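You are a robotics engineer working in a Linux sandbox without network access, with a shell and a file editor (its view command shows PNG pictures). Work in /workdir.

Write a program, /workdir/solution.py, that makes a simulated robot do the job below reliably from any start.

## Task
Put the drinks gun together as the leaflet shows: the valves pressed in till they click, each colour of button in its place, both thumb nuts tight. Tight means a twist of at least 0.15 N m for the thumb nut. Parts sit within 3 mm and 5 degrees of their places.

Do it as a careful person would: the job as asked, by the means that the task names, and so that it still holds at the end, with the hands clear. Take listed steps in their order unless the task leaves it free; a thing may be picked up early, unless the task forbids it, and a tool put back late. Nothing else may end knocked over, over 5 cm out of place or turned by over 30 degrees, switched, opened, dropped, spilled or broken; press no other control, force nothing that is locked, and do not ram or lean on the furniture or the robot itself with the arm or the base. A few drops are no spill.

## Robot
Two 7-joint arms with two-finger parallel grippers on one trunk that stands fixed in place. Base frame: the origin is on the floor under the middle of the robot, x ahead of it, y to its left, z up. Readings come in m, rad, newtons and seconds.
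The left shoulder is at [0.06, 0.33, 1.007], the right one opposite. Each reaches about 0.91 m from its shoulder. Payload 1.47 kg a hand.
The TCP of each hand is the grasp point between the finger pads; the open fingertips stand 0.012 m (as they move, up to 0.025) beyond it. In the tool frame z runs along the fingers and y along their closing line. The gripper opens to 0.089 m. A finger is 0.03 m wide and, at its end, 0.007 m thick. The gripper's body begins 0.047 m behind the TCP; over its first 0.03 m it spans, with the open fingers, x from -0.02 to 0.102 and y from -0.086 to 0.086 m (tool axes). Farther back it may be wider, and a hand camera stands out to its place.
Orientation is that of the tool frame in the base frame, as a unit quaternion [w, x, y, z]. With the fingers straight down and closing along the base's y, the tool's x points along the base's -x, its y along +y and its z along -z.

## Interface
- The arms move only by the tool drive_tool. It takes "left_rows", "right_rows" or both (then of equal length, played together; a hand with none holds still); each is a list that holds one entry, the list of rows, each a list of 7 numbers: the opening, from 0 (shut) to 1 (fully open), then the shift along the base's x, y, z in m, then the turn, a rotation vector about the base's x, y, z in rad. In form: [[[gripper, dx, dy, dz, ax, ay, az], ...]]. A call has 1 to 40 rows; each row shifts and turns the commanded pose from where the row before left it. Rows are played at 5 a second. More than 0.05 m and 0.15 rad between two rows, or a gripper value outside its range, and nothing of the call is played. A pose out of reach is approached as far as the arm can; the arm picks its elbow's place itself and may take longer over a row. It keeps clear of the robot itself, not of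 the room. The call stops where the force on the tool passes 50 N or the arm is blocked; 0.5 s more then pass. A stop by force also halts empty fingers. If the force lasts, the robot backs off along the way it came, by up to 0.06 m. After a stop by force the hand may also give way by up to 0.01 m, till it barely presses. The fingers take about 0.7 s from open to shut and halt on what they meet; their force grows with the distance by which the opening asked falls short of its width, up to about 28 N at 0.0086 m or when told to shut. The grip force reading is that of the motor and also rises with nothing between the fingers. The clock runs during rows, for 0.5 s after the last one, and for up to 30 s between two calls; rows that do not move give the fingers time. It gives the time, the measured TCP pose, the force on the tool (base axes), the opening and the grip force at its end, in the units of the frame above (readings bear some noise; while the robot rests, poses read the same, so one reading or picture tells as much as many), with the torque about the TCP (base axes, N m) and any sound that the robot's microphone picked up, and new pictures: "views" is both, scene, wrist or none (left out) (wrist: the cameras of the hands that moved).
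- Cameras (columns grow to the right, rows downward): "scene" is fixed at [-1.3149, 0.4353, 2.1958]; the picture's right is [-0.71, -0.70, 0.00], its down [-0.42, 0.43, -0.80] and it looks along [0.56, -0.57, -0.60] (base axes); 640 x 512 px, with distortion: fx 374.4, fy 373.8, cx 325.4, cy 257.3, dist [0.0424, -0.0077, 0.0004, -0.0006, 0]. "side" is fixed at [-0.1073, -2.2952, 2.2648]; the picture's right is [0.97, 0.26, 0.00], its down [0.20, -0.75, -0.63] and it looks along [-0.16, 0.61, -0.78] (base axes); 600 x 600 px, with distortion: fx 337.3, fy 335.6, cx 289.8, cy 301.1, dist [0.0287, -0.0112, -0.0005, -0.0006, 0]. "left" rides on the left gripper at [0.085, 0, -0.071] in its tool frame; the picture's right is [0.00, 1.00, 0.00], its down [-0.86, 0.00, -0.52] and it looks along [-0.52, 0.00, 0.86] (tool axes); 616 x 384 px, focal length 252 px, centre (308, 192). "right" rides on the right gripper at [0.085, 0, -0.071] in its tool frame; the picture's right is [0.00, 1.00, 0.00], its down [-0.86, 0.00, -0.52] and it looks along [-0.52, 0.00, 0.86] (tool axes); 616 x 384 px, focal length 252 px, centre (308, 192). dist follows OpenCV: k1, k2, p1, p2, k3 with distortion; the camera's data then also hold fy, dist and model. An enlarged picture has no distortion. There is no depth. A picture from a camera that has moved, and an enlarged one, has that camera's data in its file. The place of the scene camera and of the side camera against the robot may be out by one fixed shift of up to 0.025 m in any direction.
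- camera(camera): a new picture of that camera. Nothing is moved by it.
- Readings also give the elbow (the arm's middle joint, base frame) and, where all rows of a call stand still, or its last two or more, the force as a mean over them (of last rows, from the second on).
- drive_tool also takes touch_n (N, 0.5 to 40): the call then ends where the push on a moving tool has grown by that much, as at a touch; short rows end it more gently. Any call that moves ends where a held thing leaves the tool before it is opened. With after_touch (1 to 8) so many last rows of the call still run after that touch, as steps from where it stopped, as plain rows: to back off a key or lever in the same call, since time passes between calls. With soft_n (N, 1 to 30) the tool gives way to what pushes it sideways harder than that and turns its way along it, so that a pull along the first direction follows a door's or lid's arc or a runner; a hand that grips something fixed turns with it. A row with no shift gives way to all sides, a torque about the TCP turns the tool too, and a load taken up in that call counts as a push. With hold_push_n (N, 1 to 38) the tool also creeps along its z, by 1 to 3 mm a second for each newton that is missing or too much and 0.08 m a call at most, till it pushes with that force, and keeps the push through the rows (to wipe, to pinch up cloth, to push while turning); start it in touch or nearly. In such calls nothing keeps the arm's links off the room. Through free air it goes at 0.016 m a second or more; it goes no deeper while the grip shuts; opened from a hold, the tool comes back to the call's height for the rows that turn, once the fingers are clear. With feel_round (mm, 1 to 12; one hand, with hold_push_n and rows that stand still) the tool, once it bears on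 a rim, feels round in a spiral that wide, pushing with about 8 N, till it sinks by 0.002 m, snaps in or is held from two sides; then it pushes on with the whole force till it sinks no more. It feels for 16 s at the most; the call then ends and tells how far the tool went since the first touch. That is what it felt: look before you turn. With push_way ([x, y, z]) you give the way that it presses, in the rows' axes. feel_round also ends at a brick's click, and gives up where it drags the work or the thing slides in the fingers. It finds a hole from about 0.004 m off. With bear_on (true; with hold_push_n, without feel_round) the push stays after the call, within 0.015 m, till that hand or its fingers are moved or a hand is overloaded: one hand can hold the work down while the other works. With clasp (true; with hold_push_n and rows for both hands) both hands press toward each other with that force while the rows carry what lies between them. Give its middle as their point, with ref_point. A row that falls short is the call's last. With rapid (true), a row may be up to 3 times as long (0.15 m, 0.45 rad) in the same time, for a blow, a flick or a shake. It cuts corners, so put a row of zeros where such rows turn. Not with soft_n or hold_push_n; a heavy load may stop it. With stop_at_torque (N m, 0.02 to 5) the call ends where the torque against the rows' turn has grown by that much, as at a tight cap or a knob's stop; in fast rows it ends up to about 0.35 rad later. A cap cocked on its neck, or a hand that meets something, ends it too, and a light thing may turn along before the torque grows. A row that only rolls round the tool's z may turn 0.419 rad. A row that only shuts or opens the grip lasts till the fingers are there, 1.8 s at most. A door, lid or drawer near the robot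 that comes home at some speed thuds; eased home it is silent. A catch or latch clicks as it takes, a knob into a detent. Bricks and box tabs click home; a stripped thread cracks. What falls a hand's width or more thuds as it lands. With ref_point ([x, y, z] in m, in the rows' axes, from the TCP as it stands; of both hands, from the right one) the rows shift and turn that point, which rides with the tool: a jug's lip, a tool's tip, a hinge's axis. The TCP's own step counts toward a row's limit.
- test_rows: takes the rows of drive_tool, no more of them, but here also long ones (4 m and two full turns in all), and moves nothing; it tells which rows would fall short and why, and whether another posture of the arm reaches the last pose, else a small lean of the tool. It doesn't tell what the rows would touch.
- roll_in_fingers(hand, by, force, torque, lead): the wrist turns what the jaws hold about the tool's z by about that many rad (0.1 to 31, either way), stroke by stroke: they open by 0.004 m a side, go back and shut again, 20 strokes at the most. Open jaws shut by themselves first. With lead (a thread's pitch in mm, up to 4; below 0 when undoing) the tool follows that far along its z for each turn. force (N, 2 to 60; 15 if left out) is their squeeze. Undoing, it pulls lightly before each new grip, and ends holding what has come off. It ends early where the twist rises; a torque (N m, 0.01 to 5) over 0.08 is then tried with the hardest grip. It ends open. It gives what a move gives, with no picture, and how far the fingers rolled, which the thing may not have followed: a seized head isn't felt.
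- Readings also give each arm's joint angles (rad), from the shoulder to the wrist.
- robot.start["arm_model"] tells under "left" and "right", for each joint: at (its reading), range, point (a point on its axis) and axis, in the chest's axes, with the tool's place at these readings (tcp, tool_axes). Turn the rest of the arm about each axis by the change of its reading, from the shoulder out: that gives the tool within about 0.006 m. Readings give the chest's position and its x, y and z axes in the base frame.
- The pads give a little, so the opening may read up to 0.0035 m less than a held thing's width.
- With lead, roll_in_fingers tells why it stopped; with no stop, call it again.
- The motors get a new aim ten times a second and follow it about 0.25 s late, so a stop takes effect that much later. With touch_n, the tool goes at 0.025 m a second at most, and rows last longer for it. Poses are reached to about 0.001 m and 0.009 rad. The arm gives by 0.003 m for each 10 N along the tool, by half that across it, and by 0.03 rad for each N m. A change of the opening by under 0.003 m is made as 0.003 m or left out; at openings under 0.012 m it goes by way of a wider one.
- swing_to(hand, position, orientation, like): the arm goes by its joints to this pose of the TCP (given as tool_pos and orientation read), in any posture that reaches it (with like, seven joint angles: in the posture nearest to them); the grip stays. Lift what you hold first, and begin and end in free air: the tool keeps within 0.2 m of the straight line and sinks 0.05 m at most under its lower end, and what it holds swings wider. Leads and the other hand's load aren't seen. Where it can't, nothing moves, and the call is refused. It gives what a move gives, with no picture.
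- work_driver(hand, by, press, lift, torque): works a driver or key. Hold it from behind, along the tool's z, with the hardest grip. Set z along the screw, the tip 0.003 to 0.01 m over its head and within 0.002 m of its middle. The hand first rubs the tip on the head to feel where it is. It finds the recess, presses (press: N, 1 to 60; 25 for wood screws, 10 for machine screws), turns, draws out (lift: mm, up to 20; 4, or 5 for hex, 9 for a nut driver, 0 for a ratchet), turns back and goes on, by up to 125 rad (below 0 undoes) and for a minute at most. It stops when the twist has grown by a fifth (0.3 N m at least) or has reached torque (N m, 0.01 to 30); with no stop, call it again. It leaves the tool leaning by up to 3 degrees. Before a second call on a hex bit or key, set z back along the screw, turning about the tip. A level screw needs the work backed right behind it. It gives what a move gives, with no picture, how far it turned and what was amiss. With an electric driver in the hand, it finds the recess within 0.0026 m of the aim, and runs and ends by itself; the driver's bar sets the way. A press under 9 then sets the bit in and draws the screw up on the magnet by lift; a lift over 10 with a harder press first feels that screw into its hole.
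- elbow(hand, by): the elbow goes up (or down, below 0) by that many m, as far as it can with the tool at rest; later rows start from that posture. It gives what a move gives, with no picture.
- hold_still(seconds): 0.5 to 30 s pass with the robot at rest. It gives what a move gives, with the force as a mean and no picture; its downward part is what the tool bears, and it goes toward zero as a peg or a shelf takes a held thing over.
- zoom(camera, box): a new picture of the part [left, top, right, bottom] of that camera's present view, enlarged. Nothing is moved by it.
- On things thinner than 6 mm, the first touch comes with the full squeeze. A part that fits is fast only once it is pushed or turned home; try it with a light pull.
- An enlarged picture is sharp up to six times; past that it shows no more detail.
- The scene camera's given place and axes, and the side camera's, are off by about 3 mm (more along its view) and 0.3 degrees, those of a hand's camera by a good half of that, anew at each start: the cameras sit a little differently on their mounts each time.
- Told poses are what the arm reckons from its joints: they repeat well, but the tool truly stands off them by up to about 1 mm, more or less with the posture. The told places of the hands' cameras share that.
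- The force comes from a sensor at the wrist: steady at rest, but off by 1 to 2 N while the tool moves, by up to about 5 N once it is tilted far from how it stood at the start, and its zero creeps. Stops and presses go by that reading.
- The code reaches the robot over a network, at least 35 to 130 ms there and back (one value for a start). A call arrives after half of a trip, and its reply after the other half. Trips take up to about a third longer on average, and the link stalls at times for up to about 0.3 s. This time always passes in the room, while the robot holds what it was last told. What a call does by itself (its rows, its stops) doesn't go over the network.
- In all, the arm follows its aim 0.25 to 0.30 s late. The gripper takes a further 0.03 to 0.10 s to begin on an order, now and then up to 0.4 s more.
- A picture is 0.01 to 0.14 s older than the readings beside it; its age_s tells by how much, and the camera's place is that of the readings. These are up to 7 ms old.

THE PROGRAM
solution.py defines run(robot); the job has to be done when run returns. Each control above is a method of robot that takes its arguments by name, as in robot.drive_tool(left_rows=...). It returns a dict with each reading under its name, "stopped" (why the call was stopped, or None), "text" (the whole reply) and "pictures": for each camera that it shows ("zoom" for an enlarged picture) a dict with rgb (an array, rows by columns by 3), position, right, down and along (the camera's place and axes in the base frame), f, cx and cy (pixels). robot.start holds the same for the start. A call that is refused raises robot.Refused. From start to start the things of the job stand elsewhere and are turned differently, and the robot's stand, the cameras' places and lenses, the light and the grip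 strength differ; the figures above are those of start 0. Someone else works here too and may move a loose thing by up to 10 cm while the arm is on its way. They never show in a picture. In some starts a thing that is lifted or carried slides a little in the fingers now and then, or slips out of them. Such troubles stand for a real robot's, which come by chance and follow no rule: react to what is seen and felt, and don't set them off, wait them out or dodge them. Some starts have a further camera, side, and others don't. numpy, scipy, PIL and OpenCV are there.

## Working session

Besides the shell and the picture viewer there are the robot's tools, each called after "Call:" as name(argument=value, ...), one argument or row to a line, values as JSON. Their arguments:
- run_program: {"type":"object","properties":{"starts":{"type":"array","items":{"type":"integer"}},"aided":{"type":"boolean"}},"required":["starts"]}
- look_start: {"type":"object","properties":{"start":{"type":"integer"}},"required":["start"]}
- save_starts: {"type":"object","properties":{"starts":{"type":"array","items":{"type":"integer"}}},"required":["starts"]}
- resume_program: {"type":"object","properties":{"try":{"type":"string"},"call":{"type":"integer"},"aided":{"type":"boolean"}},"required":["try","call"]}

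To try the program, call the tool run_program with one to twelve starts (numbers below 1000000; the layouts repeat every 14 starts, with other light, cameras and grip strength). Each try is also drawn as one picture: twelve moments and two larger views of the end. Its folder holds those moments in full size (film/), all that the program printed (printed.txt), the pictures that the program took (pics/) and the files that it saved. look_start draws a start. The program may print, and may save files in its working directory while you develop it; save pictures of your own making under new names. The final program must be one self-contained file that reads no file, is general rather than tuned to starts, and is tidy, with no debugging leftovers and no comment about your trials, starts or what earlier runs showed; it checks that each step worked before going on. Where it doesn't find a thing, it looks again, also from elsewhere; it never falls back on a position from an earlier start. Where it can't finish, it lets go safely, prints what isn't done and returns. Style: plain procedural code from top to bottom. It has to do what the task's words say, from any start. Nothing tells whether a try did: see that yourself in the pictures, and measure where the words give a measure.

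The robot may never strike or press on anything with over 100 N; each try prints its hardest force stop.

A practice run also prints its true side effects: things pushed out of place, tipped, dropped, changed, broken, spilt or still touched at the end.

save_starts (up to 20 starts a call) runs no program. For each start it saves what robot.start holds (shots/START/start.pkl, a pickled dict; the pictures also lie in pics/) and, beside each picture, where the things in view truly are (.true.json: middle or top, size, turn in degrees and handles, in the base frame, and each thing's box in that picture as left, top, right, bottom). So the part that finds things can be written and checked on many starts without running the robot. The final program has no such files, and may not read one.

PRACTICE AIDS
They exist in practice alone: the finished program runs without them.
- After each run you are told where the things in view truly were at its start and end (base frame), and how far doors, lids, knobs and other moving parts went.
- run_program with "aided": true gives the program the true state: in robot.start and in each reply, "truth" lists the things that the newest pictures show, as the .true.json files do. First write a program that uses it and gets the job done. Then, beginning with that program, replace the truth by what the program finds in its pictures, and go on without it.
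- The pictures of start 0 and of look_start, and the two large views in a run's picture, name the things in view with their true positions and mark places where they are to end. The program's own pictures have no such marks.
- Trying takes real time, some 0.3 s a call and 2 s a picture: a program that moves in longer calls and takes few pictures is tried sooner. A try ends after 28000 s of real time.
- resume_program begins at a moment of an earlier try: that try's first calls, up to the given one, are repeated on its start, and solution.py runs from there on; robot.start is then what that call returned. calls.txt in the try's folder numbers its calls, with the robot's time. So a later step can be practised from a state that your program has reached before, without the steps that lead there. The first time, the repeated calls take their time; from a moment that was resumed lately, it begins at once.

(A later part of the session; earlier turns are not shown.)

```bash
cd /workdir && cat src/c_models.py src/d_motion.py
```

```text
# ---------------------------------------------------------------- edge models

def rectangle(half, z, count=24):
    corners = [(half[0] * a, half[1] * b, z) for a, b in ((1, 1), (1, -1), (-1, -1), (-1, 1))]
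    return np.vstack([line(a, b, count)[1:-1] for a, b in zip(corners, corners[1:] + corners[:1])])


def finger_model():
    """The edges of the fully open fingers in the tool frame."""
    edges = []
    for side in (1, -1):
        y, back = side * FULL_OPENING / 2, side * (FULL_OPENING / 2 + 7.5 * MM)
        edges += [line([-0.011, y, 0.011], [0.011, y, 0.011], 30),
                  line([-0.01435, y, 0.008], [-0.01435, y, -0.02], 30),
                  line([0.01435, y, 0.008], [0.01435, y, -0.02], 20),
                  line([0.015, back, 0.006], [0.015, back, -0.018], 20)]
    return np.vstack(edges)


def work_model():
    """The edges of the gun, as far as it is built, that show from above and have no play."""
    built = [kind for kind, _ in state["built"]]
    edges = [] if "retainer" in built else [rectangle((62.5 * MM, 27.5 * MM), 0.0)]
    for index, (x, y, _) in enumerate(BORES):
        kind = "button" if index < built.count("button") else "valve" if index < built.count("valve") else None
        if kind:
            radius, _, top = STACKS[kind][-1] + [0, 0, SEAT_HEIGHTS[kind]]
            edges += [circle(x, y, top, radius - MM, 24), circle(x, y, top - MM, radius, 24)]
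        else:
            edges += [circle(x, y, 0.0, 8.2 * MM, 24), circle(x, y, -MM, 7.2 * MM, 24)]
    return np.vstack(edges)


def plate_model(name):
    """The top edges of a plate, from the middle of its underside."""
    top, radius = PLATES[name]["thickness"], PLATES[name]["hole"]
    return np.vstack([circle(x, y, top, radius, 24) for x, y, _ in BORES]
                     + [circle(x, y, top, 3.8 * MM, 14) for x, y, _ in STUDS] + [rectangle(PLATE_HALF, top)])


def sight_lines(points, eye, length, step):
    return points[:, None] + unit(eye - points)[:, None] * np.arange(0.7 * MM, length, step)[:, None]


def round_model(kind, eye, place, axes):
    """The edges of a round part that can be seen from eye."""
    stack = STACKS[kind]
    eye = (eye - place) @ axes
    edges = [circle(0, 0, stack[-1, 2], stack[-1, 0] - MM), circle(0, 0, 0, SOCKETS[kind])]
    for radius, bottom, top in stack:
        rim = top - MM if top - bottom > 3 * MM else top
        edges += [circle(0, 0, rim, radius, 48), circle(0, 0, bottom, radius)]
        off_axis = np.hypot(eye[0], eye[1])
        count = int((rim - bottom) * off_axis / np.linalg.norm(eye) / (0.7 * MM))
        if count > 1 and off_axis > radius:
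            for side in (1, -1):
                foot = radius * heading(np.arctan2(eye[1], eye[0]) + side * np.arccos(radius / off_axis))
                edges.append(line(foot + bottom * UP, foot + rim * UP, count))
    edges = np.vstack(edges)
    sight = sight_lines(edges[:, :3], eye, 0.035, 0.7 * MM)
    hidden = np.zeros(len(edges), bool)
    for radius, bottom, top in stack:
        inside = np.hypot(sight[..., 0], sight[..., 1]) < radius - 0.2 * MM
        hidden |= (inside & (sight[..., 2] > bottom) & (sight[..., 2] < top - MM)).any(axis=1)
    return moved(edges[~hidden], place, axes)


def part_model(kind, eye, place, axes):
    return moved(plate_model(kind), place, axes) if kind in PLATES else round_model(kind, eye, place, axes)


def part_height(kind):
    return PLATES[kind]["thickness"] if kind in PLATES else STACKS[kind][-1, 2]


def fingertip(opening):
    """How far the fingertips stand beyond the TCP: the fingers swing on 55 mm links."""
    return np.sqrt(0.055 ** 2 - (opening / 2 - 0.0089) ** 2) - 0.030


def corner_pose(point, yaw, tilt, opening, roll=0.0):
    """The tool's pose with the middle between the pads' lowest corners at point."""
    axes = leaning(yaw, tilt, roll)
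    return point - axes @ [-0.015 if tilt >= 0 else 0.015, 0, fingertip(opening)], axes


def behind_fingers(pic, points):
    sight = (sight_lines(points, pic["eye"], 0.3, 2 * MM) - pic["tcp"]) @ pic["tool"]
    out = np.abs(sight[..., 1]) - pic["opening"] / 2
    back = fingertip(pic["opening"]) - sight[..., 2]
    thickness = np.interp(back, [0, 0.006, 0.03, 0.06], [0.009, 0.014, 0.018, 0.05])
    return ((out > -0.6 * MM) & (out < thickness) & (np.abs(sight[..., 0]) < 0.016) & (back > -MM)).any(axis=1)


def in_view(pic, model):
    """The part of a model that is in the picture and not behind the fingers."""
    pixels = project(pic, model[:, :3])
    inside = ((pixels > 3) & (pixels < np.array(pic["rgb"].shape[1::-1]) - 3)).all(axis=1)
    return model[inside & ~behind_fingers(pic, model[:, :3])]


# ---------------------------------------------------------------- finding things

def plan_view(pic, z, cell=0.8 * MM, reach=0.4):
    """The picture laid out on the level z: a map of colours and the base x, y of its corner."""
    height, width = pic["rgb"].shape[:2]
    below = on_level(pic, (width / 2, height / 2), z)[:2]
    frame = [on_level(pic, (u, v), z)[:2] for u in (0, width) for v in (0, height)]
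    low = np.maximum(np.min(frame, axis=0), below - reach)
    high = np.minimum(np.max(frame, axis=0), below + reach)
    xs, ys = np.meshgrid(np.arange(low[0], high[0], cell), np.arange(low[1], high[1], cell))
    pixels = project(pic, np.dstack([xs, ys, np.full(xs.shape, z)])).astype(np.float32)
    return {"rgb": cv2.remap(pic["rgb"], pixels, None, cv2.INTER_LINEAR), "corner": low, "cell": cell, "z": z}


def ring_map(view, radius):
    """For each place of a plan view, how well a circle of this radius is drawn round it."""
    if "lines" not in view:
        tensor = edge_tensor(view["rgb"], 1.0)
        energy = tensor[..., 0] + tensor[..., 2] + np.float32(1e-6)
        weight = np.sqrt(energy) / (np.sqrt(energy) + 1) / energy
        view["lines"] = (tensor[..., 0] - tensor[..., 2]) * weight, 2 * tensor[..., 1] * weight
    r = radius / view["cell"]
    y, x = np.mgrid[-int(r) - 3:int(r) + 4, -int(r) - 3:int(r) + 4]
    band = np.exp(-0.5 * ((np.hypot(x, y) - r) / 0.8) ** 2)
    band /= band.sum()
    angle = 2 * np.arctan2(y, x)
    return (cv2.filter2D(view["lines"][0], -1, (band * np.cos(angle)).astype(np.float32))
            + cv2.filter2D(view["lines"][1], -1, (band * np.sin(angle)).astype(np.float32)))


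def peaks(view, score, least, most=150):
    rows, columns = np.nonzero((score == maximum_filter(score, 9)) & (score > least))
    order = np.argsort(-score[rows, columns])[:most]
    places = view["corner"] + view["cell"] * np.column_stack([columns, rows])[order]
    return np.column_stack([places, np.full(len(places), view["z"])]), score[rows, columns][order]


def hole_patterns(pic, z, radius):
    """Places and yaws, best first, at which the six-hole pattern shows on the level z."""
    view = plan_view(pic, z)
    rings = ring_map(view, radius)
    seeds, _ = peaks(view, rings, 0.15)
    rings = cv2.dilate(rings, np.ones((3, 3), np.uint8))
    yaws = np.radians(np.arange(0, 360, 2.0))
    turns = Rotation.from_rotvec(yaws[:, None] * UP).as_matrix().transpose(0, 2, 1)
    found = []
    for seed in seeds:
        holes = seed + (BORES - BORES[2]) @ turns
        values = sample(rings, (holes[..., :2] - view["corner"]) / view["cell"])
        values = 0.5 * values.mean(axis=1) + 0.5 * np.sort(values, axis=1)[:, 1]
        best = np.argmax(values)
        found.append((float(values[best]), holes[best].mean(axis=0), yaws[best]))
    return sorted((f for f in found if f[0] > 0.2), key=lambda f: -f[0])[:6]


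def colours_at(pic, points):
    """The colours at some points, with the table's grey as (1, 1, 1)."""
    if "grey" not in pic:
        pixels = pic["rgb"][::4, ::4].reshape(-1, 3)
        top = pixels.max(axis=1)
        dull = pixels[(top - pixels.min(axis=1) < 0.25 * top) & (top > 0.6 * np.median(top)) & (top < 245)]
        pic["grey"] = np.median(dull if len(dull) > 50 else pixels, axis=0) + 1
    return sample(pic["rgb"], project(pic, points)) / pic["grey"]


def disc(place, radius):
    return np.vstack([circle(*place, share * radius, 20)[:, :3] for share in (0.35, 0.6, 0.8, 1.0)])


def colour_name(pic, points):
    hue, saturation, value = cv2.cvtColor(np.float32([colours_at(pic, points)]), cv2.COLOR_RGB2HSV)[0].T
    vivid = saturation >= np.median(saturation)
    if np.median(saturation[vivid]) < 0.27:
        return "white" if np.percentile(value, 70) > 1.12 else "grey"
    mean_hue = np.degrees(np.angle(np.exp(1j * np.radians(hue[vivid])).mean())) % 360
    return ("red", "orange", "yellow", "green", "blue", "red")[np.searchsorted([10, 32, 75, 180, 290], mean_hue)]


def colour_of(pic, kind, place):
    """The colour of an upright round part's top."""
    radius, _, top = STACKS[kind][-1]
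    return colour_name(pic, disc(place + top * UP, radius - 1.5 * MM))


def evenness(pic, kind, place):
    """The share of the rim of an upright round part's top that is of one colour."""
    radius, _, top = STACKS[kind][-1]
    rim = colours_at(pic, circle(*(place + top * UP), radius - 1.3 * MM, 40)[:, :3])
    usual = np.median(rim, axis=0)
    return np.mean(np.linalg.norm(rim - usual, axis=1) < 0.22 * np.linalg.norm(usual))


def label_yaw(pic, place, near):
    """Which way is up on a button's label: of the two readings, the one nearer to this yaw."""
    grid = np.mgrid[-26:27, -26:27].reshape(2, -1).T * 0.25 * MM
    grid = grid[np.hypot(*grid.T) < 6.5 * MM]
    shade = colours_at(pic, place + np.column_stack([grid, np.full(len(grid), part_height("button"))])).sum(axis=1)
    ink = np.abs(shade - np.median(shade[np.hypot(*grid.T) > 5.5 * MM]))
    ink = (ink - 0.25 * ink.max()).clip(0)
    along = np.angle(ink @ (grid[:, 0] + 1j * grid[:, 1]) ** 2) / 2
    return near + wrap(along + np.pi / 2 - near, np.pi)


def middle_of(kind, place, axes):
    return place + axes[:, 2] * part_height(kind) / 2


def fit_part(pics, kind, place, axes, freedoms, step=0.5 * MM, polished=4):
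    """Fit a part's edges near a pose. Gives the new pose and the edges' support."""
    views = [(pic, in_view(pic, part_model(kind, pic["eye"], place, axes))) for pic in pics]
    if min(len(model) for _, model in views) < 30:
        return (place, axes), 0.0
    middle = middle_of(kind, place, axes)
    shift, rotation, support = fit_edges(views, middle, freedoms, step, polished)
    return (middle + shift + rotation @ (place - middle), rotation @ axes), support


def level_slides(limit):
    return [slide(axis, limit) for axis in np.eye(3)[:2]]


def in_kit_area(place):
    x, y, _ = (place - state["gun"][0]) @ state["gun"][1]
    return -0.31 < x < 0.11 and abs(y) < 0.33


def racks_in(pic):
    """The blue valve rack, as a block, if all of it shows."""
    view = plan_view(pic, table_height() + REST_HEIGHT)
    red, _, blue = cv2.GaussianBlur(view["rgb"], (0, 0), 1.0).transpose(2, 0, 1)
    outlines = cv2.findContours(np.uint8(blue > 1.45 * red + 4), cv2.RETR_EXTERNAL, cv2.CHAIN_APPROX_SIMPLE)[0]
    racks = []
    for middle, size, angle in map(cv2.minAreaRect, outlines):
        place, half = view["corner"] + view["cell"] * np.array(middle), view["cell"] * np.array(size) / 2
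        if min(half) > 0.025 and max(half) < 0.08:
            racks.append(block(place, np.radians(angle), half, view["z"]))
    return racks


def plates_in(pic):
    found = []
    for kind, plate in PLATES.items():
        level = table_height() + REST_HEIGHT
        for _, place, yaw in hole_patterns(pic, level + plate["thickness"], plate["hole"])[:2]:
            start = np.append(place[:2], level), about_z(yaw)
            freedoms = level_slides(2 * MM) + [slide(UP, 6 * MM), spin(UP, 0.04)]
            fitted, support = fit_part([pic], kind, *start, freedoms, step=1.2 * MM)
            if support > 0.6 and in_kit_area(place):
                found.append({"kind": kind, "name": kind, "pose": fitted, "support": support})
    return found


def round_parts_in(pic):
    """The valves, buttons and nuts that stand upright on the table or in the rack."""
    found = []
    for kind, stack in STACKS.items():
        level = table_height() + (VALVE_IN_RACK if kind == "valve" else 0.0)
        view = plan_view(pic, level + stack[-1, 2] - MM)
        for place in peaks(view, ring_map(view, stack[-1, 0] - 0.3 * MM), 0.18, 24)[0]:
            place[2] = level
            colour = colour_of(pic, kind, place)
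            if colour not in PART_COLOURS[kind] or not in_kit_area(place):
                continue
            (place, axes), support = fit_part([pic], kind, place, np.eye(3), level_slides(1.5 * MM))
            if support < 0.53 or evenness(pic, kind, place) < 0.6:
                continue
            if kind == "button":
                axes = about_z(label_yaw(pic, place, yaw_of(state["gun"][1])))
            name = f"{colour} button" if kind == "button" else kind
            found.append({"kind": kind, "name": name, "pose": (place, axes), "support": support})
    return found


# ---------------------------------------------------------------- moving and looking

def call(control, **arguments):
    try:
        reply = getattr(state["robot"], control)(**arguments)
    except state["robot"].Refused as refusal:
        raise Trouble(f"{control} was refused: {refusal}") from refusal
    if "left_tool_pos" in reply:
        state["reading"] = reply
    trace(control, arguments, reply)  #DEV
    return reply


def reading(hand, name):
    return np.array(state["reading"][f"{hand}_{name}"])


def pose(hand):
    return reading(hand, "tool_pos"), Rotation.from_quat(np.roll(reading(hand, "orientation"), -1)).as_matrix()


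def row(hand, shift=(0, 0, 0), rotation=(0, 0, 0)):
    return [float(v) for v in (np.clip(state["jaws"][hand] / FULL_OPENING, 0, 1), *shift, *rotation)]


def rows_through(hand, poses, pace, turn_pace=0.12):
    rows = []
    for (p0, a0), (p1, a1) in zip([state["aim"][hand]] + list(poses), poses):
        rotation = Rotation.from_matrix(a1 @ a0.T).as_rotvec()
        count = int(max(1, np.ceil(np.linalg.norm(p1 - p0) / pace), np.ceil(np.linalg.norm(rotation) / turn_pace)))
        rows += [row(hand, (p1 - p0) / count, rotation / count)] * count
    return rows


def play(hand, rows, **options):
    """Play rows and keep count of the commanded pose, which is finer than the motors' steps."""
    track = [state["aim"][hand]]
    reply = call("drive_tool", **{f"{hand}_rows": [rows]}, **options)
    for step in np.repeat(np.array(rows) / 10, 10, axis=0):
        track.append((track[-1][0] + step[1:4], turn(step[4:]) @ track[-1][1]))
    place, axes = pose(hand)
    if "on the row's line" in reply["text"]:
        track.append(min(track, key=lambda p: np.linalg.norm(p[0] - place) + 0.01 * np.linalg.norm(p[1] - axes)))
    elif reply["stopped"] or "out of reach" in reply["text"]:
        track.append((place, axes))
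    state["aim"][hand] = track[-1]
    if "left the tool" in (reply["stopped"] or ""):
        raise Trouble("the part slipped out of the fingers")
    return reply


def go(hand, *poses, pace=0.04, settle=0, **options):
    """Move through poses. Gives why the move was stopped, or None."""
    rows = rows_through(hand, poses, pace) + [row(hand)] * settle
    for first in range(0, len(rows), 40):
        stopped = play(hand, rows[first:first + 40], **options)["stopped"]
        if stopped:
            return stopped
    return None


def move(hand, *poses, **options):
    """Move through free air."""
    stopped = go(hand, *poses, **options)
    if stopped or np.linalg.norm(pose(hand)[0] - poses[-1][0]) > 8 * MM:
        raise Trouble(f"the {hand} hand did not get where it was sent ({stopped or 'out of reach'})")


def settle_at(hand, target):
    """Go to a pose in free air and correct what the motors' coarse steps leave over."""
    move(hand, target, pace=0.01, settle=1)
    miss = (target[0] - pose(hand)[0]) * [1, 1, 0]
    if np.linalg.norm(miss) > 0.7 * MM:
        play(hand, [row(hand, 0.6 * miss), row(hand)])


def lift(hand, height, pace=0.01):
    move(hand, raised(state["aim"][hand], height), pace=pace)


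def feel_down(hand, depth, touch=3.0, pace=1.5 * MM):
    """Sink straight down till the hand touches something. Gives whether it did."""
    state["rest_force"][hand] = reading(hand, "contact_force")
    return bool(go(hand, raised(state["aim"][hand], -depth), pace=pace, touch_n=touch))


def set_jaws(hand, opening):
    state["jaws"][hand] = opening
    play(hand, [row(hand)])
    return float(reading(hand, "opening"))


def give(hand):
    """How the tool's pose yields to a force and a torque on it, as a 6 x 6 matrix."""
    model = state["arm_model"][hand]
    axes, origin, joints = np.array(state["reading"]["chest axes"]).T, np.zeros(3), []
    for point, axis, start, angle in zip(model["point"], model["axis"], model["at"], reading(hand, "joint angles")):
        point, axis = axes @ point + origin, axes @ unit(np.array(axis))
        joints.append((point, axis))
        step = turn(axis * (angle - start))
        axes, origin = step @ axes, step @ (origin - point) + point
    tcp = axes @ model["tcp"] + origin
    jacobian = np.array([[*np.cross(axis, tcp - point), *axis] for point, axis in joints]).T
    matrix = jacobian / JOINT_STIFFNESS @ jacobian.T
    tool = pose(hand)[1]
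    matrix[:3, :3] += tool * TOOL_GIVE @ tool.T
    return matrix


def force(hand):
    return reading(hand, "contact_force") - state["rest_force"][hand]


def bear_down(hand, push):
    """Lean on what the hand touches with this force, straight down. Gives the reply."""
    step = give(hand)[:, :3] @ (force(hand) - push * UP)
    return play(hand, [row(hand, step[:3] / 2, step[3:] / 2)] * 2 + [row(hand)] * 2)


def look(hand, point=None, span=None):
    """A picture from a hand; with a point, enlarged so that it is about span high there."""
    if point is None:
        raw = call("camera", camera=hand)["pictures"][hand]
    else:
        place, axes = pose(hand)
        seen = CAMERA_AXES @ ((point - place) @ axes - state["mount"][hand])
        centre, f = state["lens"][hand]
        half = centre * np.clip(f * span / (2 * centre[1] * max(seen[2], 0.02)), 1 / 6, 1)
        middle = np.clip(centre + f * seen[:2] / max(seen[2], 0.02), half, 2 * centre - half)
        box = [float(v) for v in (*(middle - half), *(middle + half))]
        raw = call("zoom", camera=hand, box=box)["pictures"]["zoom"]
    pic = prepared(raw, hand)
    pic["opening"] = float(reading(hand, "opening"))
    keep(pic)  #DEV
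    return pic


def calibrate_camera(hand):
    """Find how the camera sits on its mount from the outline of the open fingers."""
    pic = look(hand, pose(hand)[0], 0.075)
    shift, _, support = fit_edges([(pic, moved(finger_model(), pic["tcp"], pic["tool"]))], pic["tcp"],
                                  [slide(axis, 6 * MM) for axis in pic["tool"].T], step=0.8 * MM)
    if support > 0.55:
        state["mount"][hand] = state["mount"][hand] - shift @ pic["tool"]
        state["calibrated"].add(hand)
    log("mount", hand, state["mount"][hand] / MM, support)  #DEV


def begin(robot):
    state.clear()
    state.update(robot=robot, reading=robot.start, arm_model=robot.start["arm_model"], calibrated=set(),
                 rest_force={}, aim={}, jaws={}, told_mount={}, mount={}, lens={}, shoulder={},
                 working=None, held=None, gun=None, seen_from=None, built=[], loose=[], fixtures={})
    for hand in HANDS:
        raw = robot.start["pictures"][hand]
        axes = np.array([raw["right"], raw["down"], raw["along"]]).T @ CAMERA_AXES
        state["told_mount"][hand] = state["mount"][hand] = (raw["position"] - pose(hand)[0]) @ axes
        state["lens"][hand] = np.array([raw["cx"], raw["cy"]]), raw["f"]
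        state["jaws"][hand], state["aim"][hand] = FULL_OPENING, pose(hand)
        state["shoulder"][hand] = robot.start["chest position"] + (
            np.array(robot.start["arm_model"][hand]["point"][0]) @ robot.start["chest axes"])
```

```bash
cd /workdir && cat src/e_plan.py src/f_search.py
```

```text
# ---------------------------------------------------------------- room and reach

def hand_points(opening):
    """Points on the hand's outline, in the tool frame."""
    tip, points = fingertip(opening), []
    outline = [(x, 0.0) for x in np.arange(-15, 16, 3.0)] + [(x, b) for x in (-15, 15) for b in np.arange(3, 76, 4.0)]
    for x, back in outline:
        thickness = np.interp(back, [0, 6, 30, 45, 61, 76], [7.5, 12, 16, 34, 42, 38])
        points += [(x * MM, side * (opening / 2 + out * MM), tip - back * MM)
                   for side in (1, -1) for out in (0, thickness / 2, thickness)]
    points += [(x, y, z) for x in np.linspace(-0.02, 0.102, 9) for y in (-0.035, 0, 0.035) for z in (-0.047, -0.1)]
    rings = [circle(0, 0, z, radius, 16)[:, :3] for radius, z in ((0.04, -0.085), (0.05, -0.13), (0.052, -0.19))]
    return np.vstack([points] + rings)


def load_points():
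    """Points on the held part's outline, in the tool frame."""
    kind, (place, axes) = state["held"]["kind"], state["held"]["in_hand"]
    if kind in PLATES:
        outline = np.vstack([rectangle(PLATE_HALF * share, 0.0) for share in (1.0, 0.6, 0.2)])
    else:
        outline = np.vstack([circle(0, 0, z, radius, 16) for radius, *ends in STACKS[kind] for z in ends])
    return moved(outline, place, axes)[:, :3]


def block(place, yaw, half, top, radius=0.0, bottom=0.0):
    """An obstacle: a level box with its upright edges rounded by radius."""
    return [place[0], place[1], yaw, half[0], half[1], radius, bottom, top]


def part_blocks(kind, place, axes):
    """A part in any pose as a few blocks."""
    if kind in PLATES:
        pieces = 1 if axes[2, 2] > 0.999 else 6
        half = np.append(PLATE_HALF / [pieces, pieces / 2 if pieces > 1 else 1], part_height(kind) / 2)
        middles = itertools.product(*[np.arange(h - whole, whole, 2 * h) for h, whole in zip(half, PLATE_HALF)], half[2:])
        extent = np.abs(about_z(-yaw_of(axes)) @ axes) @ half
        return [block(middle, yaw_of(axes), extent, middle[2] + extent[2], 0, middle[2] - extent[2])
                for middle in place + np.array(list(middles)) @ axes.T]
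    axis, blocks = axes[:, 2], []
    lean, rise = np.hypot(*axis[:2]), abs(axis[2])
    for radius, bottom, top in STACKS[kind]:
        middle, half = place + axis * (bottom + top) / 2, (top - bottom) / 2
        extent = half * rise + radius * lean
        blocks.append(block(middle, np.arctan2(axis[1], axis[0]), (half * lean, radius * (1 - rise)),
                            middle[2] + extent, radius * rise, middle[2] - extent))
    return blocks


def obstacles(without=None):
    """The table with all that is known to stand on it, but for one loose part."""
    if state["gun"] is None:
        return np.array([block((0, 0), 0, (9, 9), USUAL_TABLE_HEIGHT + 0.12)])
    (_, _, level), axes = state["gun"]
    blocks = [block((0, 0), 0, (9, 9), table_height())] + sum(state["fixtures"].values(), [])
    blocks += [block(on_gun([x, y, 0]), yaw_of(axes), half, level + top, 0, level + bottom)
               for x, y, *half, top, bottom in GUN_BLOCKS]
    blocks += [block(stud, 0, (0, 0), level + STUD_HEIGHT, 3 * MM, level) for stud in on_gun(STUDS)]
    for kind, seat in state["built"]:
        blocks += part_blocks(kind, on_gun(seat), axes)
    for part in state["loose"]:
        if part is not without:
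            blocks += part_blocks(part["kind"], *part["pose"])
    return np.array(blocks)


def surroundings():
    """What stands round the kit is not mapped, so the hands had better stay high there."""
    return np.array([block(on_gun([x, y, 0]), yaw_of(state["gun"][1]), (0.3, 0.3), table_height() + 0.08)
                     for x, y in ((0.1, 0.57), (0.1, -0.57), (0.4, 0))])


def gaps(points, blocks):
    """How far each point is from each block; below zero inside it."""
    x, y, yaw, half_x, half_y, radius, bottom, top = blocks.T
    dx, dy = points[..., :1] - x, points[..., 1:2] - y
    along = np.abs(dx * np.cos(yaw) + dy * np.sin(yaw)) - half_x
    across = np.abs(dy * np.cos(yaw) - dx * np.sin(yaw)) - half_y
    beside = np.hypot(along.clip(0), across.clip(0)) + np.maximum(along, across).clip(None, 0) - radius
    above = np.maximum(points[..., 2:] - top, bottom - points[..., 2:])
    return np.hypot(beside.clip(0), above.clip(0)) + np.maximum(beside, above).clip(None, 0)


def room(points, target, blocks):
    """The least gap between the blocks and points that ride with the tool."""
    return gaps(target[0] + points @ target[1].T, blocks).min()


def bearing(hand, place):
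    offset = place - state["shoulder"][hand]
    return np.arctan2(offset[1], offset[0])


def reach_cost(hand, target):
    """How awkward a pose is for an arm: stretched, folded or twisted. Infinite if out of reach."""
    wrist = target[0] - 0.247 * target[1][:, 2] - state["shoulder"][hand]
    along = wrist @ target[1][:, 2]
    distance = np.hypot(along, np.sqrt(wrist @ wrist - along ** 2) - 0.076)
    twist = wrap(yaw_of(target[1]) - bearing(hand, target[0]))
    if not 0.13 < distance < 0.637 or abs(twist) > 1.6:
        return np.inf
    return max(0, (distance - 0.61) / 0.02, (0.2 - distance) / 0.03) ** 2 + 0.7 * twist ** 2


def pose_cost(hand, target, points, blocks):
    """How awkward it is to come straight down to a pose; infinite if it can't be done."""
    cost = max(reach_cost(hand, target), reach_cost(hand, raised(target, 0.05)))
    gap = room(points, target, blocks) if np.isfinite(cost) else 0.0
    if gap < 0.2 * MM:
        return np.inf
    outside = np.clip(-room(points, target, surroundings()) / (3 * MM), 0, 8)
    return cost + max(0, 2.5 - gap / (2 * MM)) ** 2 + outside


def reachable(hand, poses):
    reply = call("test_rows", **{f"{hand}_rows": [rows_through(hand, poses, 0.2, 0.6)]})
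    return "every row is in reach" in reply["text"]


def between(a, b, share):
    return a[0] + share * (b[0] - a[0]), turn(share * Rotation.from_matrix(b[1] @ a[1].T).as_rotvec()) @ a[1]


def swing(hand, target):
    """Go by the joints to a pose, with the elbow up and the wrist in the middle of its range."""
    like = EASY_POSTURE.copy()
    like[0] = bearing(hand, target[0]) * state["arm_model"][hand]["axis"][0][2]
    call("swing_to", hand=hand, position=[float(v) for v in target[0]], like=[float(v) for v in like],
         orientation=[float(v) for v in np.roll(Rotation.from_matrix(target[1]).as_quat(), 1)])
    state["aim"][hand] = pose(hand)


def travel(hand, goal):
    """Go to a pose by the lowest simple path on which the hand and its load clear everything."""
    start, blocks, held = state["aim"][hand], obstacles(), state["held"]
    if state["gun"] is not None:
        blocks = np.vstack([blocks, surroundings()])
    points = hand_points(state["jaws"][hand])
    if held:
        points = np.vstack([hand_points(GRIPS[held["kind"]]["width"]), load_points()])
    needed = min(18 * MM, 0.9 * room(points, start, blocks), 0.9 * room(points, goal, blocks))

    def via(share, level):
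        place, axes = between(start, goal, share)
        return np.append(place[:2], level), axes

    low = max(start[0][2], goal[0][2])
    high = max(low, blocks[:, -1].max() + 0.085)
    paths = [[goal]] + [[via(share, low), goal] for share in (0.7, 0.4, 0.0)]
    paths += [[via(a, level), via(b, level), goal] for level in (low, (low + high) / 2, high)
              for a, b in ((0.3, 0.7), (0.0, 0.7), (0.3, 1.0), (0.0, 1.0))]
    for path in paths:
        steps = [between(a, b, share) for a, b in zip([start] + path, path)
                 for share in np.linspace(0, 1, 3 + int(np.linalg.norm(b[0] - a[0]) / 0.012))]
        if all(room(points, step, blocks) >= needed for step in steps):
            break
    if not reachable(hand, path):
        go(hand, via(0.0, high + 0.04))
        swing(hand, via(1.0, high + 0.04))
        path = [goal]
    move(hand, *path, pace=0.03 if held else 0.04, settle=2)


def park(hand):
    """Take a hand up and back beside the trunk."""
    state["jaws"][hand] = FULL_OPENING
    shoulder, (place, axes) = state["shoulder"][hand], state["aim"][hand]
    if place[2] < shoulder[2] - 0.05:
        go(hand, (np.append(place[:2], shoulder[2] - 0.05), axes))
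    swing(hand, (shoulder + [0.3, 0.15 * shoulder[1], 0.03], leaning(0, 0.5)))


def use(hand):
    """One hand works at a time; the other one waits out of its way."""
    if state["working"] not in (None, hand):
        park(state["working"])
    state["working"] = hand


# ---------------------------------------------------------------- looking round

def look_down(point, height, yaw, hand=None):
    """Bring a camera with open fingers over a point, so that it looks straight down. Gives the hand."""
    options = []
    for candidate, back, swivel, higher in itertools.product([hand] if hand else HANDS, (0.05, 0.09, 0.14),
                                                             (0, 0.4, -0.4), (0, 0.04, 0.08)):
        axes = leaning(yaw + swivel, 0.54 + (back - 0.05) / height)
        target = point - back * heading(yaw + swivel) + (height + higher) * UP - axes @ CAMERA_PLACE, axes
        cost = 30 * back + 5 * abs(swivel) + 15 * higher + 3 * (candidate != state["working"])
        options.append((cost + reach_cost(candidate, target), candidate, target))
    cost, hand, target = min(options, key=lambda option: option[0])
    if not np.isfinite(cost):
        raise Trouble("a place to look at is out of reach")
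    use(hand)
    state["jaws"][hand] = FULL_OPENING
    travel(hand, target)
    if hand not in state["calibrated"]:
        calibrate_camera(hand)
    return hand


def gun_at(place, yaw):
    """Take a near look at a hole pattern. Gives the gun's pose if that is what it is."""
    yaw = wrap(yaw - np.arctan2(place[1], place[0]), np.pi) + np.arctan2(place[1], place[0])
    hand = look_down(place, 0.22, yaw)
    pic = look(hand, place, 0.22)
    model = in_view(pic, moved(work_model(), place, about_z(yaw)))
    shift, rotation, support = fit_edges([(pic, model)], place, [slide(axis, 9 * MM) for axis in np.eye(3)]
                                         + [spin(UP, 0.05)], step=1.2 * MM)
    place, axes = place + shift, rotation @ about_z(yaw)
    ends = [np.median(colours_at(pic, disc(place + way * 0.085 * axes[:, 0], 0.01))) for way in (-1, 1)]
    log("gun_at", place / MM, np.degrees(yaw_of(axes)), support, np.array(ends))  #DEV
    if support < 0.55 or min(ends) > 0.8:
        return None
    return place, axes @ about_z(np.pi * np.argmin(ends))


def find_gun():
    """Search the space before the robot for the gun's six bores, first where the hands point."""
    middle = pose("left")[0] + pose("right")[0]
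    ahead = np.arctan2(middle[1], middle[0])
    for hand in HANDS:
        park(hand)
    for swivel, distance in itertools.product((0, 0.5, -0.5, 1.0, -1.0), (0.68, 0.5)):
        point = distance * heading(ahead + swivel) + (USUAL_TABLE_HEIGHT + GUN_HEIGHT) * UP
        pic = look(look_down(point, 0.27, ahead + swivel))
        patterns = hole_patterns(pic, point[2], 7.8 * MM)
        log("patterns", [(round(s, 2), np.round(p, 3)) for s, p, _ in patterns])  #DEV
        for _, place, yaw in [pattern for pattern in patterns if pattern[0] > 0.4][:2]:
            state["gun"] = gun_at(place, yaw)
            if state["gun"] is not None:
                return
    raise Trouble("the gun was not found")


def feel_gun_height():
    """Touch the gun between its bores: that tells its height, and the table's, better than a picture."""
    hand, (place, axes) = state["working"], state["gun"]
    target = corner_pose(on_gun([12.5 * MM, 0, 0]), yaw_of(axes), 0.66, 0.0)
    state["jaws"][hand] = 0.0
    move(hand, raised(target, 0.045), raised(target, 8 * MM), settle=1)
    if not feel_down(hand, 18 * MM):
        raise Trouble("the gun is not where it was seen")
    state["gun"] = place + (pose(hand)[0][2] - target[0][2] - 0.4 * MM) * UP, axes
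    log("gun height", state["gun"][0][2] / MM)  #DEV
    lift(hand, 0.05, pace=0.025)


def inspect_gun(hand, yaw):
    """Measure the gun's place anew, for it has some play in its stand. Gives the picture."""
    place, axes = state["gun"]
    look_down(place + 0.025 * heading(yaw), 0.19, yaw, hand)
    pic = look(hand, place, 0.15)
    shift, rotation, support = fit_edges([(pic, in_view(pic, moved(work_model(), place, axes)))], place,
                                         level_slides(4 * MM) + [spin(UP, 0.02)])
    log("gun", shift / MM, yaw_of(rotation), support, (place + shift) / MM)  #DEV
    if support > 0.4:
        state["gun"], state["seen_from"] = (place + shift, rotation @ axes), (hand, yaw)
    return pic


def note_part(part):
    """Add a part to the list of loose ones, unless it is something already known, seen once more."""
    kind, (place, axes) = part["kind"], part["pose"]
    fixtures, state["fixtures"] = state["fixtures"], {}
    taken = gaps(place[None], obstacles()[1:]).min() < 4 * MM
    state["fixtures"] = fixtures
    if taken:
        return
    if kind in PLATES:
        place[2] = table_height() + REST_HEIGHT
        fixtures.setdefault(kind, [block(place + axes @ [x, 0, 0], yaw_of(axes), half, place[2]) for x, half in
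                                   ((0.038, (0.005, 0.039)), (-0.038, (0.005, 0.039)), (0, (0.038, 0.005)))])
    elif kind == "valve" and "rack" in fixtures and gaps(place[None], np.array(fixtures["rack"])).min() > 0:
        place[2] = table_height()
    state["loose"].append(part)


def survey():
    """Look over the table on both sides of the gun and note anew all the loose parts."""
    found, racks = [], []
    for x, y in ((-0.015, -0.125), (-0.195, -0.125), (-0.195, 0.125), (-0.015, 0.125)):
        point = on_gun([x, y, -GUN_HEIGHT])
        pic = look(look_down(point, 0.3, yaw_of(state["gun"][1])), point, 0.26)
        found += plates_in(pic) + round_parts_in(pic)
        racks += racks_in(pic)
    if racks:
        state["fixtures"]["rack"] = [max(racks, key=lambda rack: rack[3] * rack[4])]
    state["loose"] = []
    order = [*PLATES, *STACKS]
    for part in sorted(found, key=lambda part: (order.index(part["kind"]), -part["support"])):
        note_part(part)
    log("loose", *[f"{p['name'][:6]}{np.round(p['pose'][0] / MM)}{p['support']:.2f}" for p in state["loose"]])  #DEV
```

```bash
cd /workdir && cat src/g_handle.py src/h_job.py
```

```text
# ---------------------------------------------------------------- taking and placing

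def grip_pose(kind, place, yaw, tilt, shift=0.0, roll=0.0):
    """The tool's pose for holding an upright part whose foot is at place."""
    grip = GRIPS[kind]
    corner = place + grip["height"] * UP + (shift - grip["behind"]) * heading(yaw)
    return corner_pose(corner, yaw, tilt, grip["width"], roll)


def plans_for(part, seats, hand):
    """The ways for a hand to take a part and to put it on one of the seats, each with its cost.

    A plate that lies close to the gun is taken off its middle, or with the hand rolled away.
    """
    kind, (place, axes), blocks = part["kind"], part["pose"], obstacles(part)
    taking, leaving = hand_points(GRIPS[kind]["take"]), hand_points(GRIPS[kind]["release"])
    turns, shifts, rolls = np.radians(np.arange(-180, 180, 15)), [0], [0]
    if kind in PLATES:
        turns, shifts, rolls = (0, np.pi), (0, -0.01, 0.01), (0, -0.08, 0.08, -0.16, 0.16, -0.24, 0.24)
    for style in itertools.product((0.45, 0.55, 0.65, 0.75), shifts, rolls):
        tilt, shift, roll = style
        base = ((tilt - 0.65) / 0.14) ** 2 + 250 * abs(shift) + 30 * abs(roll) + 4 * (hand != state["working"])
        picks = [grip_pose(kind, place, yaw_of(axes) + angle, *style) for angle in turns]
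        pick_costs = [pose_cost(hand, pick, taking, blocks) for pick in picks]
        for seat, end_turn in itertools.product(seats, turns):
            foot = on_gun(seat) + (ENTRIES[kind]["deepest"] + 0.04 * abs(roll)) * UP
            yaw = yaw_of(state["gun"][1]) + end_turn
            end = grip_pose(kind, foot, yaw, *style)
            end_cost = pose_cost(hand, end, leaving, blocks)
            if kind == "nut":
                end_cost += reach_cost(hand, grip_pose(kind, foot, yaw - NUT_STROKE, tilt))
            for pick, pick_cost, pick_turn in zip(picks, pick_costs, turns):
                straight = kind in PLATES or (kind == "button" and pick_turn == end_turn)
                cost = base + pick_cost + end_cost + 0.2 * abs(pick_turn - end_turn)
                cost += 7 * (kind == "button" and not straight)
                if np.isfinite(cost):
                    yield {"cost": cost, "hand": hand, "seat": seat, "style": style, "tilt": tilt, "pick": pick,
                           "pick_turn": pick_turn, "end": end, "yaw": yaw, "straight": straight}


def best_plan(part, seats):
    plans = sorted((plan for hand in HANDS for plan in plans_for(part, seats, hand)), key=lambda plan: plan["cost"])
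    if not plans:
        raise Trouble("no hand has the room and the reach to take it and put it in")
    hand = plans[0]["hand"]
    use(hand)
    for plan in [plan for plan in plans if plan["hand"] == hand and plan["cost"] < plans[0]["cost"] + 6][:24:3]:
        pick, end = plan["pick"], plan["end"]
        if reachable(hand, [raised(pick, 0.1), pick, raised(pick, 0.1), raised(end, 0.05), end]):
            return plan
    return plans[0]


def measure_loose(hand, part):
    """Measure an upright part from close above, where the hand now is."""
    kind, (place, axes) = part["kind"], part["pose"]
    if kind in PLATES:
        pic = look(hand, place, 0.16)
        fitted, support = fit_part([pic], kind, place, axes, level_slides(6 * MM) + [spin(UP, 0.06)], step=0.8 * MM)
    else:
        pic = look(hand, place + 0.02 * UP, 0.055)
        fitted, support = fit_part([pic], kind, place, axes, level_slides(9 * MM))
    log("measure", part["name"], (fitted[0] - place) / MM, fitted[0] / MM, support)  #DEV
    if support < (0.55 if kind in PLATES else 0.4):
        raise Trouble("it is no longer where it was seen")
    if kind == "button":
        if not part["name"].startswith(colour_of(pic, kind, fitted[0])):
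            raise Trouble("another button stands where it was seen")
        fitted = fitted[0], about_z(label_yaw(pic, fitted[0], yaw_of(axes)))
    part["pose"] = fitted


def grasp(hand, part, target, width):
    """Come down round a part with the jaws open, shut them and lift it."""
    top = max(block[-1] for block in part_blocks(part["kind"], *part["pose"]))
    lowest = (target[0] + hand_points(width) @ target[1].T)[:, 2].min()
    move(hand, raised(target, top - lowest + 4 * MM))
    if go(hand, target, pace=3 * MM, touch_n=5):
        raise Trouble("the fingers met something on the way down")
    if abs(set_jaws(hand, 0.0) - width + MM) > 3 * MM:
        raise Trouble("the fingers did not shut on it")
    place, axes = pose(hand)
    state["loose"] = [other for other in state["loose"] if other is not part]
    state["held"] = dict(part, in_hand=((part["pose"][0] - place) @ axes, axes.T @ part["pose"][1]), width=width)
    move(hand, raised(target, 0.012), raised(target, 0.04), pace=7 * MM)


def take(part, plan):
    hand, kind = plan["hand"], part["kind"]
    state["jaws"][hand] = GRIPS[kind]["take"]
    travel(hand, raised(plan["pick"], 0.075 if kind in PLATES else 0.04))
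    measure_loose(hand, part)
    yaw = yaw_of(part["pose"][1]) + plan["pick_turn"] if kind in PLATES else yaw_of(plan["pick"][1])
    grasp(hand, part, grip_pose(kind, part["pose"][0], yaw, *plan["style"]), GRIPS[kind]["width"])


def holding(hand):
    held = state["held"]
    return bool(held) and state["jaws"][hand] == 0 and abs(reading(hand, "opening") - held["width"] + MM) < 4 * MM


def held_pose(hand):
    (place, axes), (offset, turned) = pose(hand), state["held"]["in_hand"]
    return place + axes @ offset, axes @ turned


def measure_held(hand):
    """See how the part now sits between the pads: it can slide along them and pitch."""
    if not holding(hand):
        raise Trouble("the part slipped out of the fingers")
    kind, (place, axes), start = state["held"]["kind"], pose(hand), held_pose(hand)
    ahead, side = start[1].T[:2] if kind in PLATES else (heading(yaw_of(axes)), axes[:, 1])
    pic = look(hand, start[0] + part_height(kind) * UP, 0.15 if kind in PLATES else 0.05)
    if kind in PLATES:
        fitted, support = fit_part([pic], kind, *start, [slide(ahead, 8 * MM), slide(side, 0.8 * MM), slide(UP, 3 * MM),
                                                       spin(side, 0.1)], step=0.8 * MM)
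        fitted, support = fit_part([pic], kind, *fitted, [slide(side, MM), slide(UP, MM), spin(ahead, 0.1), spin(UP, 0.01)])
    else:
        fitted, support = fit_part([pic], kind, *start, [slide(ahead, 7 * MM), slide(side, MM)])
        pitched, better = fit_part([pic], kind, *fitted, [slide(ahead, 5 * MM), spin(side, 0.25)])
        log("  pitched", (pitched[0] - start[0]) @ ahead / MM, Rotation.from_matrix(pitched[1] @ start[1].T).as_rotvec() @ side, better)  #DEV
        if better > support + 0.04:
            fitted, support = pitched, better
    log("held", np.array([ahead, side, UP]) @ (fitted[0] - start[0]) / MM, np.array([ahead, side, UP]) @ Rotation.from_matrix(fitted[1] @ start[1].T).as_rotvec() / MM, support)  #DEV
    if support > 0.3:
        state["held"]["in_hand"] = (fitted[0] - place) @ axes, axes.T @ fitted[1]


def seat_pose(plan):
    """The tool's pose that has the held part upright on its seat."""
    offset, turned = state["held"]["in_hand"]
    axes = plan["end"][1]
    axes = Rotation.align_vectors([UP], [axes @ turned[:, 2]])[0].as_matrix() @ axes
    if plan["straight"]:
        askew = wrap(yaw_of(state["gun"][1]) - yaw_of(axes @ turned), np.pi)
        axes = about_z(np.clip(askew, -0.12, 0.12)) @ axes
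    return on_gun(plan["seat"]) - axes @ offset, axes


def insert(plan):
    """Carry the held part to its seat and work it in; where it lands on the rim, try a little aside."""
    hand, kind = plan["hand"], state["held"]["kind"]
    entry = ENTRIES[kind]
    hover = max(block[-1] for block in obstacles()) + 0.015 - on_gun(plan["seat"])[2]
    travel(hand, raised(seat_pose(plan), hover))
    for aside in np.array([(0, 0), (0, 0), (1.5, 0), (-1.5, 0), (0, 1.3), (0, -1.3)]) * MM:
        measure_held(hand)
        place, axes = seat_pose(plan)
        place = place + about_z(plan["yaw"]) @ np.append(aside, 0)
        settle_at(hand, raised((place, axes), entry["rim"] + 5 * MM))
        touched = feel_down(hand, entry["rim"] + 5 * MM - entry["deepest"] + (kind != "retainer") * 2.5 * MM)
        left = pose(hand)[0][2] - place[2]
        log("left", touched, (pose(hand)[0] - place) / MM)  #DEV
        for push in entry["pushes"]:
            if left < entry["deepest"] + 1.2 * MM or (push > 8 and left > entry["rim"] - 1.2 * MM):
                break
            bear_down(hand, push)
            left = pose(hand)[0][2] - place[2]
            log("left", push, (pose(hand)[0] - place) / MM)  #DEV
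        if force(hand)[2] > 2.5:
            bear_down(hand, 0)
        if left < entry["enough"] and holding(hand):
            return
        move(hand, raised(pose(hand), entry["rim"] + 8 * MM - left), pace=6 * MM, settle=1)
    raise Trouble("it would not go into its place")


def release(hand):
    set_jaws(hand, GRIPS[state["held"]["kind"]]["release"])
    state["held"] = None


def set_down(hand, target):
    """Lower the held part to a pose of the tool till it touches, let it go and rise."""
    travel(hand, raised(target, 0.04))
    move(hand, raised(target, 6 * MM), pace=0.02)
    feel_down(hand, 12 * MM, touch=2.5)
    opening = state["held"]["width"] + 9 * MM
    state["held"] = None
    set_jaws(hand, opening)
    lift(hand, 0.045)


def clear_spot(hand, tilt):
    """The tool's pose, at this tilt, for setting the held round part down on a free spot of the table."""
    blocks, options = obstacles(), []
    points = np.vstack([hand_points(state["held"]["width"] + 9 * MM), load_points()])
    for x, y in itertools.product(np.arange(-0.22, 0.05, 0.025), np.arange(-0.2, 0.23, 0.025)):
        spot = on_gun([x, y, -GUN_HEIGHT])
        space = gaps(spot[None], blocks[1:]).min()
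        for swivel in (0, 0.5, -0.5) if space > 0.022 else ():
            axes = leaning(bearing(hand, spot) + swivel, tilt)
            place = spot - axes @ state["held"]["in_hand"][0]
            place[2] = spot[2] - (points @ axes.T)[:, 2].min()
            cost = pose_cost(hand, (place, axes), points, blocks[1:]) + max(0, 5 - space / 0.01) ** 2
            options.append((cost + 6 * np.linalg.norm(place - pose(hand)[0]), (place, axes)))
    cost, target = min(options, key=lambda option: option[0], default=(np.inf, None))
    if not np.isfinite(cost):
        raise Trouble("there is no free spot to set it down")
    return target


def back_off():
    """After trouble: set down what the hand still holds, where it can be taken again, and rise."""
    hand, held = state["working"], state["held"]
    if not holding(hand):
        state["held"] = None
        set_jaws(hand, min(float(reading(hand, "opening")) + 5 * MM, FULL_OPENING))
    go(hand, raised(pose(hand), 0.045), pace=0.01)
    if state["held"]:
        offset, turned = held["in_hand"]
        if held["kind"] in PLATES:
            axes = held["pose"][1] @ turned.T
            set_down(hand, (held["pose"][0] - axes @ offset, axes))
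        else:
            set_down(hand, clear_spot(hand, np.arctan2(turned[0, 2], -turned[2, 2])))


# ---------------------------------------------------------------- the job

def feel_top(hand, point, yaw, tilt, above, below, opening=0.0):
    """Touch a level top near point with the fingertips. Gives the pose for point and the height over it."""
    target = corner_pose(point, yaw, tilt, opening)
    state["jaws"][hand] = opening
    move(hand, raised(target, above + 6 * MM), settle=2)
    settle_at(hand, raised(target, above))
    touched = feel_down(hand, above + below)
    height = pose(hand)[0][2] - target[0][2] - 0.4 * MM
    log("top", touched, (pose(hand)[0] - target[0]) / MM)  #DEV
    if not touched:
        raise Trouble("it is not in its place")
    return target, height


def press_home(plan):
    """Press a valve that stands in its bore with the shut fingers till it clicks."""
    hand, yaw = plan["hand"], plan["yaw"]
    top = on_gun(plan["seat"]) + part_height("valve") * UP
    standing = pose(hand)[0][2] - plan["end"][0][2] + ENTRIES["valve"]["deepest"]
    lift(hand, 0.02)
    target, _ = feel_top(hand, top, yaw, plan["tilt"], standing + 4 * MM, 4 * MM)
    clicked = False
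    for push in (14, 21, 27, 33, 38, 43):
        clicked = "snap" in str(bear_down(hand, push).get("heard"))
        log("top", push, (pose(hand)[0] - target[0]) / MM)  #DEV
        if clicked:
            break
    bear_down(hand, 3)
    height = pose(hand)[0][2] - target[0][2]
    log("pressed", clicked, height / MM)  #DEV
    move(hand, raised(target, 0.03), pace=0.012)
    if height > (3 if clicked else 1.5) * MM:
        raise Trouble("it did not click home")


def round_the_stud(stud, start, angle):
    count = int(np.ceil(abs(angle) / 0.11))
    return [(stud + about_z(a) @ (start[0] - stud), about_z(a) @ start[1]) for a in np.linspace(0, angle, count + 1)[1:]]


def start_thread(plan):
    """Turn the nut on its stud under a light push till a light pull no longer lifts it."""
    hand, stud, start = plan["hand"], held_pose(plan["hand"])[0], pose(plan["hand"])
    for _ in range(9):
        preload = give(hand)[:3, :3] @ (-2.5 * UP)
        go(hand, *[(place + preload, axes) for place, axes in [start] + round_the_stud(stud, start, -NUT_STROKE)])
        end = round_the_stud(stud, start, -NUT_STROKE)[-1]
        go(hand, (end[0] - preload, end[1]), settle=3)
        pull = force(hand)[2]
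        log("pull", pull, (pose(hand)[0] - end[0]) / MM)  #DEV
        go(hand, end)
        if pull < -1.2:
            return
        held = state["held"]
        release(hand)
        move(hand, *round_the_stud(stud, end, NUT_STROKE), settle=1)
        set_jaws(hand, 0.0)
        state["held"] = held
        if not holding(hand):
            raise Trouble("the nut fell off its stud")
    raise Trouble("the nut did not take the thread")


def tighten(plan):
    """Spin a started nut down by stroking its rim with the pads, then turn it tight in a grip."""
    hand, tilt, first = plan["hand"], plan["tilt"], plan["yaw"]
    yaw, foot, opening = first - NUT_STROKE / 2, on_gun(plan["seat"]), GRIPS["nut"]["release"]

    def beside(ahead, left):
        return grip_pose("nut", foot + about_z(yaw) @ [ahead * MM, left * MM, 0], yaw, tilt)

    def spin_down(cycles):
        move(hand, beside(0, 0), pace=0.01)
        strokes = [beside(*corner) for corner in ((-9, -7), (0, -7), (9, -7), (9, 7), (0, 7), (-9, 7))]
        go(hand, beside(-9, 0), *strokes * cycles, beside(-9, 0), beside(0, 0))

    def thread_left():
        move(hand, raised(beside(0, 0), 0.022))
        _, height = feel_top(hand, foot + part_height("nut") * UP, yaw, tilt, 8 * MM, 3 * MM, opening=0.012)
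        move(hand, raised(beside(0, 0), 0.022))
        set_jaws(hand, opening)
        return height

    spin_down(27)
    for _ in range(6):
        stops = 0
        while stops < 2:
            start = grip_pose("nut", foot, first, tilt)
            move(hand, start, pace=0.01, settle=1)
            if set_jaws(hand, 0.0) < 0.018:
                raise Trouble("the nut is not on its stud")
            before = reading(hand, "moment")[2]
            stopped = go(hand, *round_the_stud(foot, start, -NUT_STROKE), stop_at_torque=0.22 + 0.06 * stops, settle=2)
            tight = "torque" in (stopped or "") or reading(hand, "moment")[2] - before > 0.2
            log("stroke", stopped, reading(hand, "moment")[2] - before, yaw_of(pose(hand)[1]) - first)  #DEV
            set_jaws(hand, opening)
            if not tight:
                break
            stops += 1
        left = thread_left()
        if stops == 2 and left < 1.5 * MM:
            return
        spin_down(int(np.clip(4 + left / (0.25 * MM), 4, 24)))
    raise Trouble("the nut did not come tight")


def check_seated(name, plan):
    """Look at the gun from above: the part has to show on its seat."""
    kind, seat = state["built"][-1]
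    pic = inspect_gun(plan["hand"], plan["yaw"])
    place, axes = on_gun(seat), state["gun"][1]
    freedoms = level_slides(4 * MM) + ([slide(UP, 8 * MM), spin(axes[:, 1], 0.1)] if kind in PLATES else [])
    (found, tilted), support = fit_part([pic], kind, place, axes, freedoms, step=0.8 * MM)
    log("seated", name, (found - place) / MM, tilted[2, 0], support)  #DEV
    if support < 0.3 or np.linalg.norm((found - place)[:2]) > 2.5 * MM or found[2] - place[2] > 5 * MM:
        raise Trouble("it does not sit in its place")


def loose_part(name):
    """The best placed loose part of this name, if need be after looking over the table again."""
    for again in (False, True):
        if again:
            survey()
        parts = [part for part in state["loose"] if part["name"] == name]
        if parts:
            return min(parts, key=lambda part: np.linalg.norm(part["pose"][0] - state["shoulder"][state["working"]]))
    raise Trouble("it is nowhere to be seen")


def install(name, places):
    """Fetch a part and fit it at one of these places on the gun; after trouble, look and try again."""
    count = len(state["built"])
    for _ in range(5):
        try:
            part = loose_part(name)
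            kind = part["kind"]
            seats = [place + SEAT_HEIGHTS[kind] * UP for place in places]
            plan = best_plan(part, [seat for seat in seats if not any(np.allclose(seat, s) for k, s in state["built"] if k == kind)])
            hand, yaw = plan["hand"], plan["yaw"]
            log("PLAN", name, hand, "cost", plan["cost"], plan["style"], "yaws", yaw_of(plan["pick"][1]), yaw)  #DEV
            if state["seen_from"] is None or state["seen_from"][0] != hand or (
                    kind in PLATES and abs(wrap(state["seen_from"][1] - yaw)) > 0.3):
                inspect_gun(hand, yaw)
            take(part, plan)
            insert(plan)
            if kind == "nut":
                start_thread(plan)
            release(hand)
            state["built"].append((kind, plan["seat"]))
            if kind == "valve":
                press_home(plan)
            elif kind == "nut":
                tighten(plan)
            else:
                lift(hand, 0.03)
            check_seated(name, plan)
            checkpoint(f"b{count + 1}")  #DEV
            return
        except Trouble as trouble:
            print(f"{name}: {trouble}")
            log("TROUBLE", name, trouble)  #DEV
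            del state["built"][count:]
            back_off()
            survey()
            snapshot()  #DEV
    raise Trouble("it could not be fitted")


def run(robot):
    steps = [("valve", [bore]) for bore in BORES] + [("retainer", [np.zeros(3)])]
    steps += [(f"{colour} button", [bore]) for colour, bore in zip(LEAFLET_COLOURS, BORES)]
    steps += [("face plate", [np.zeros(3)]), ("nut", STUDS), ("nut", STUDS)]
    begin(robot)
    try:
        find_gun()
        feel_gun_height()
        survey()
        while steps:
            install(*steps[0])
            steps.pop(0)
        print("The drinks gun is put together.")
    except Trouble as trouble:
        print(f"Stopped: {trouble}. Not done: {', '.join(name for name, _ in steps)}.")
    if state["working"]:
        park(state["working"])
```

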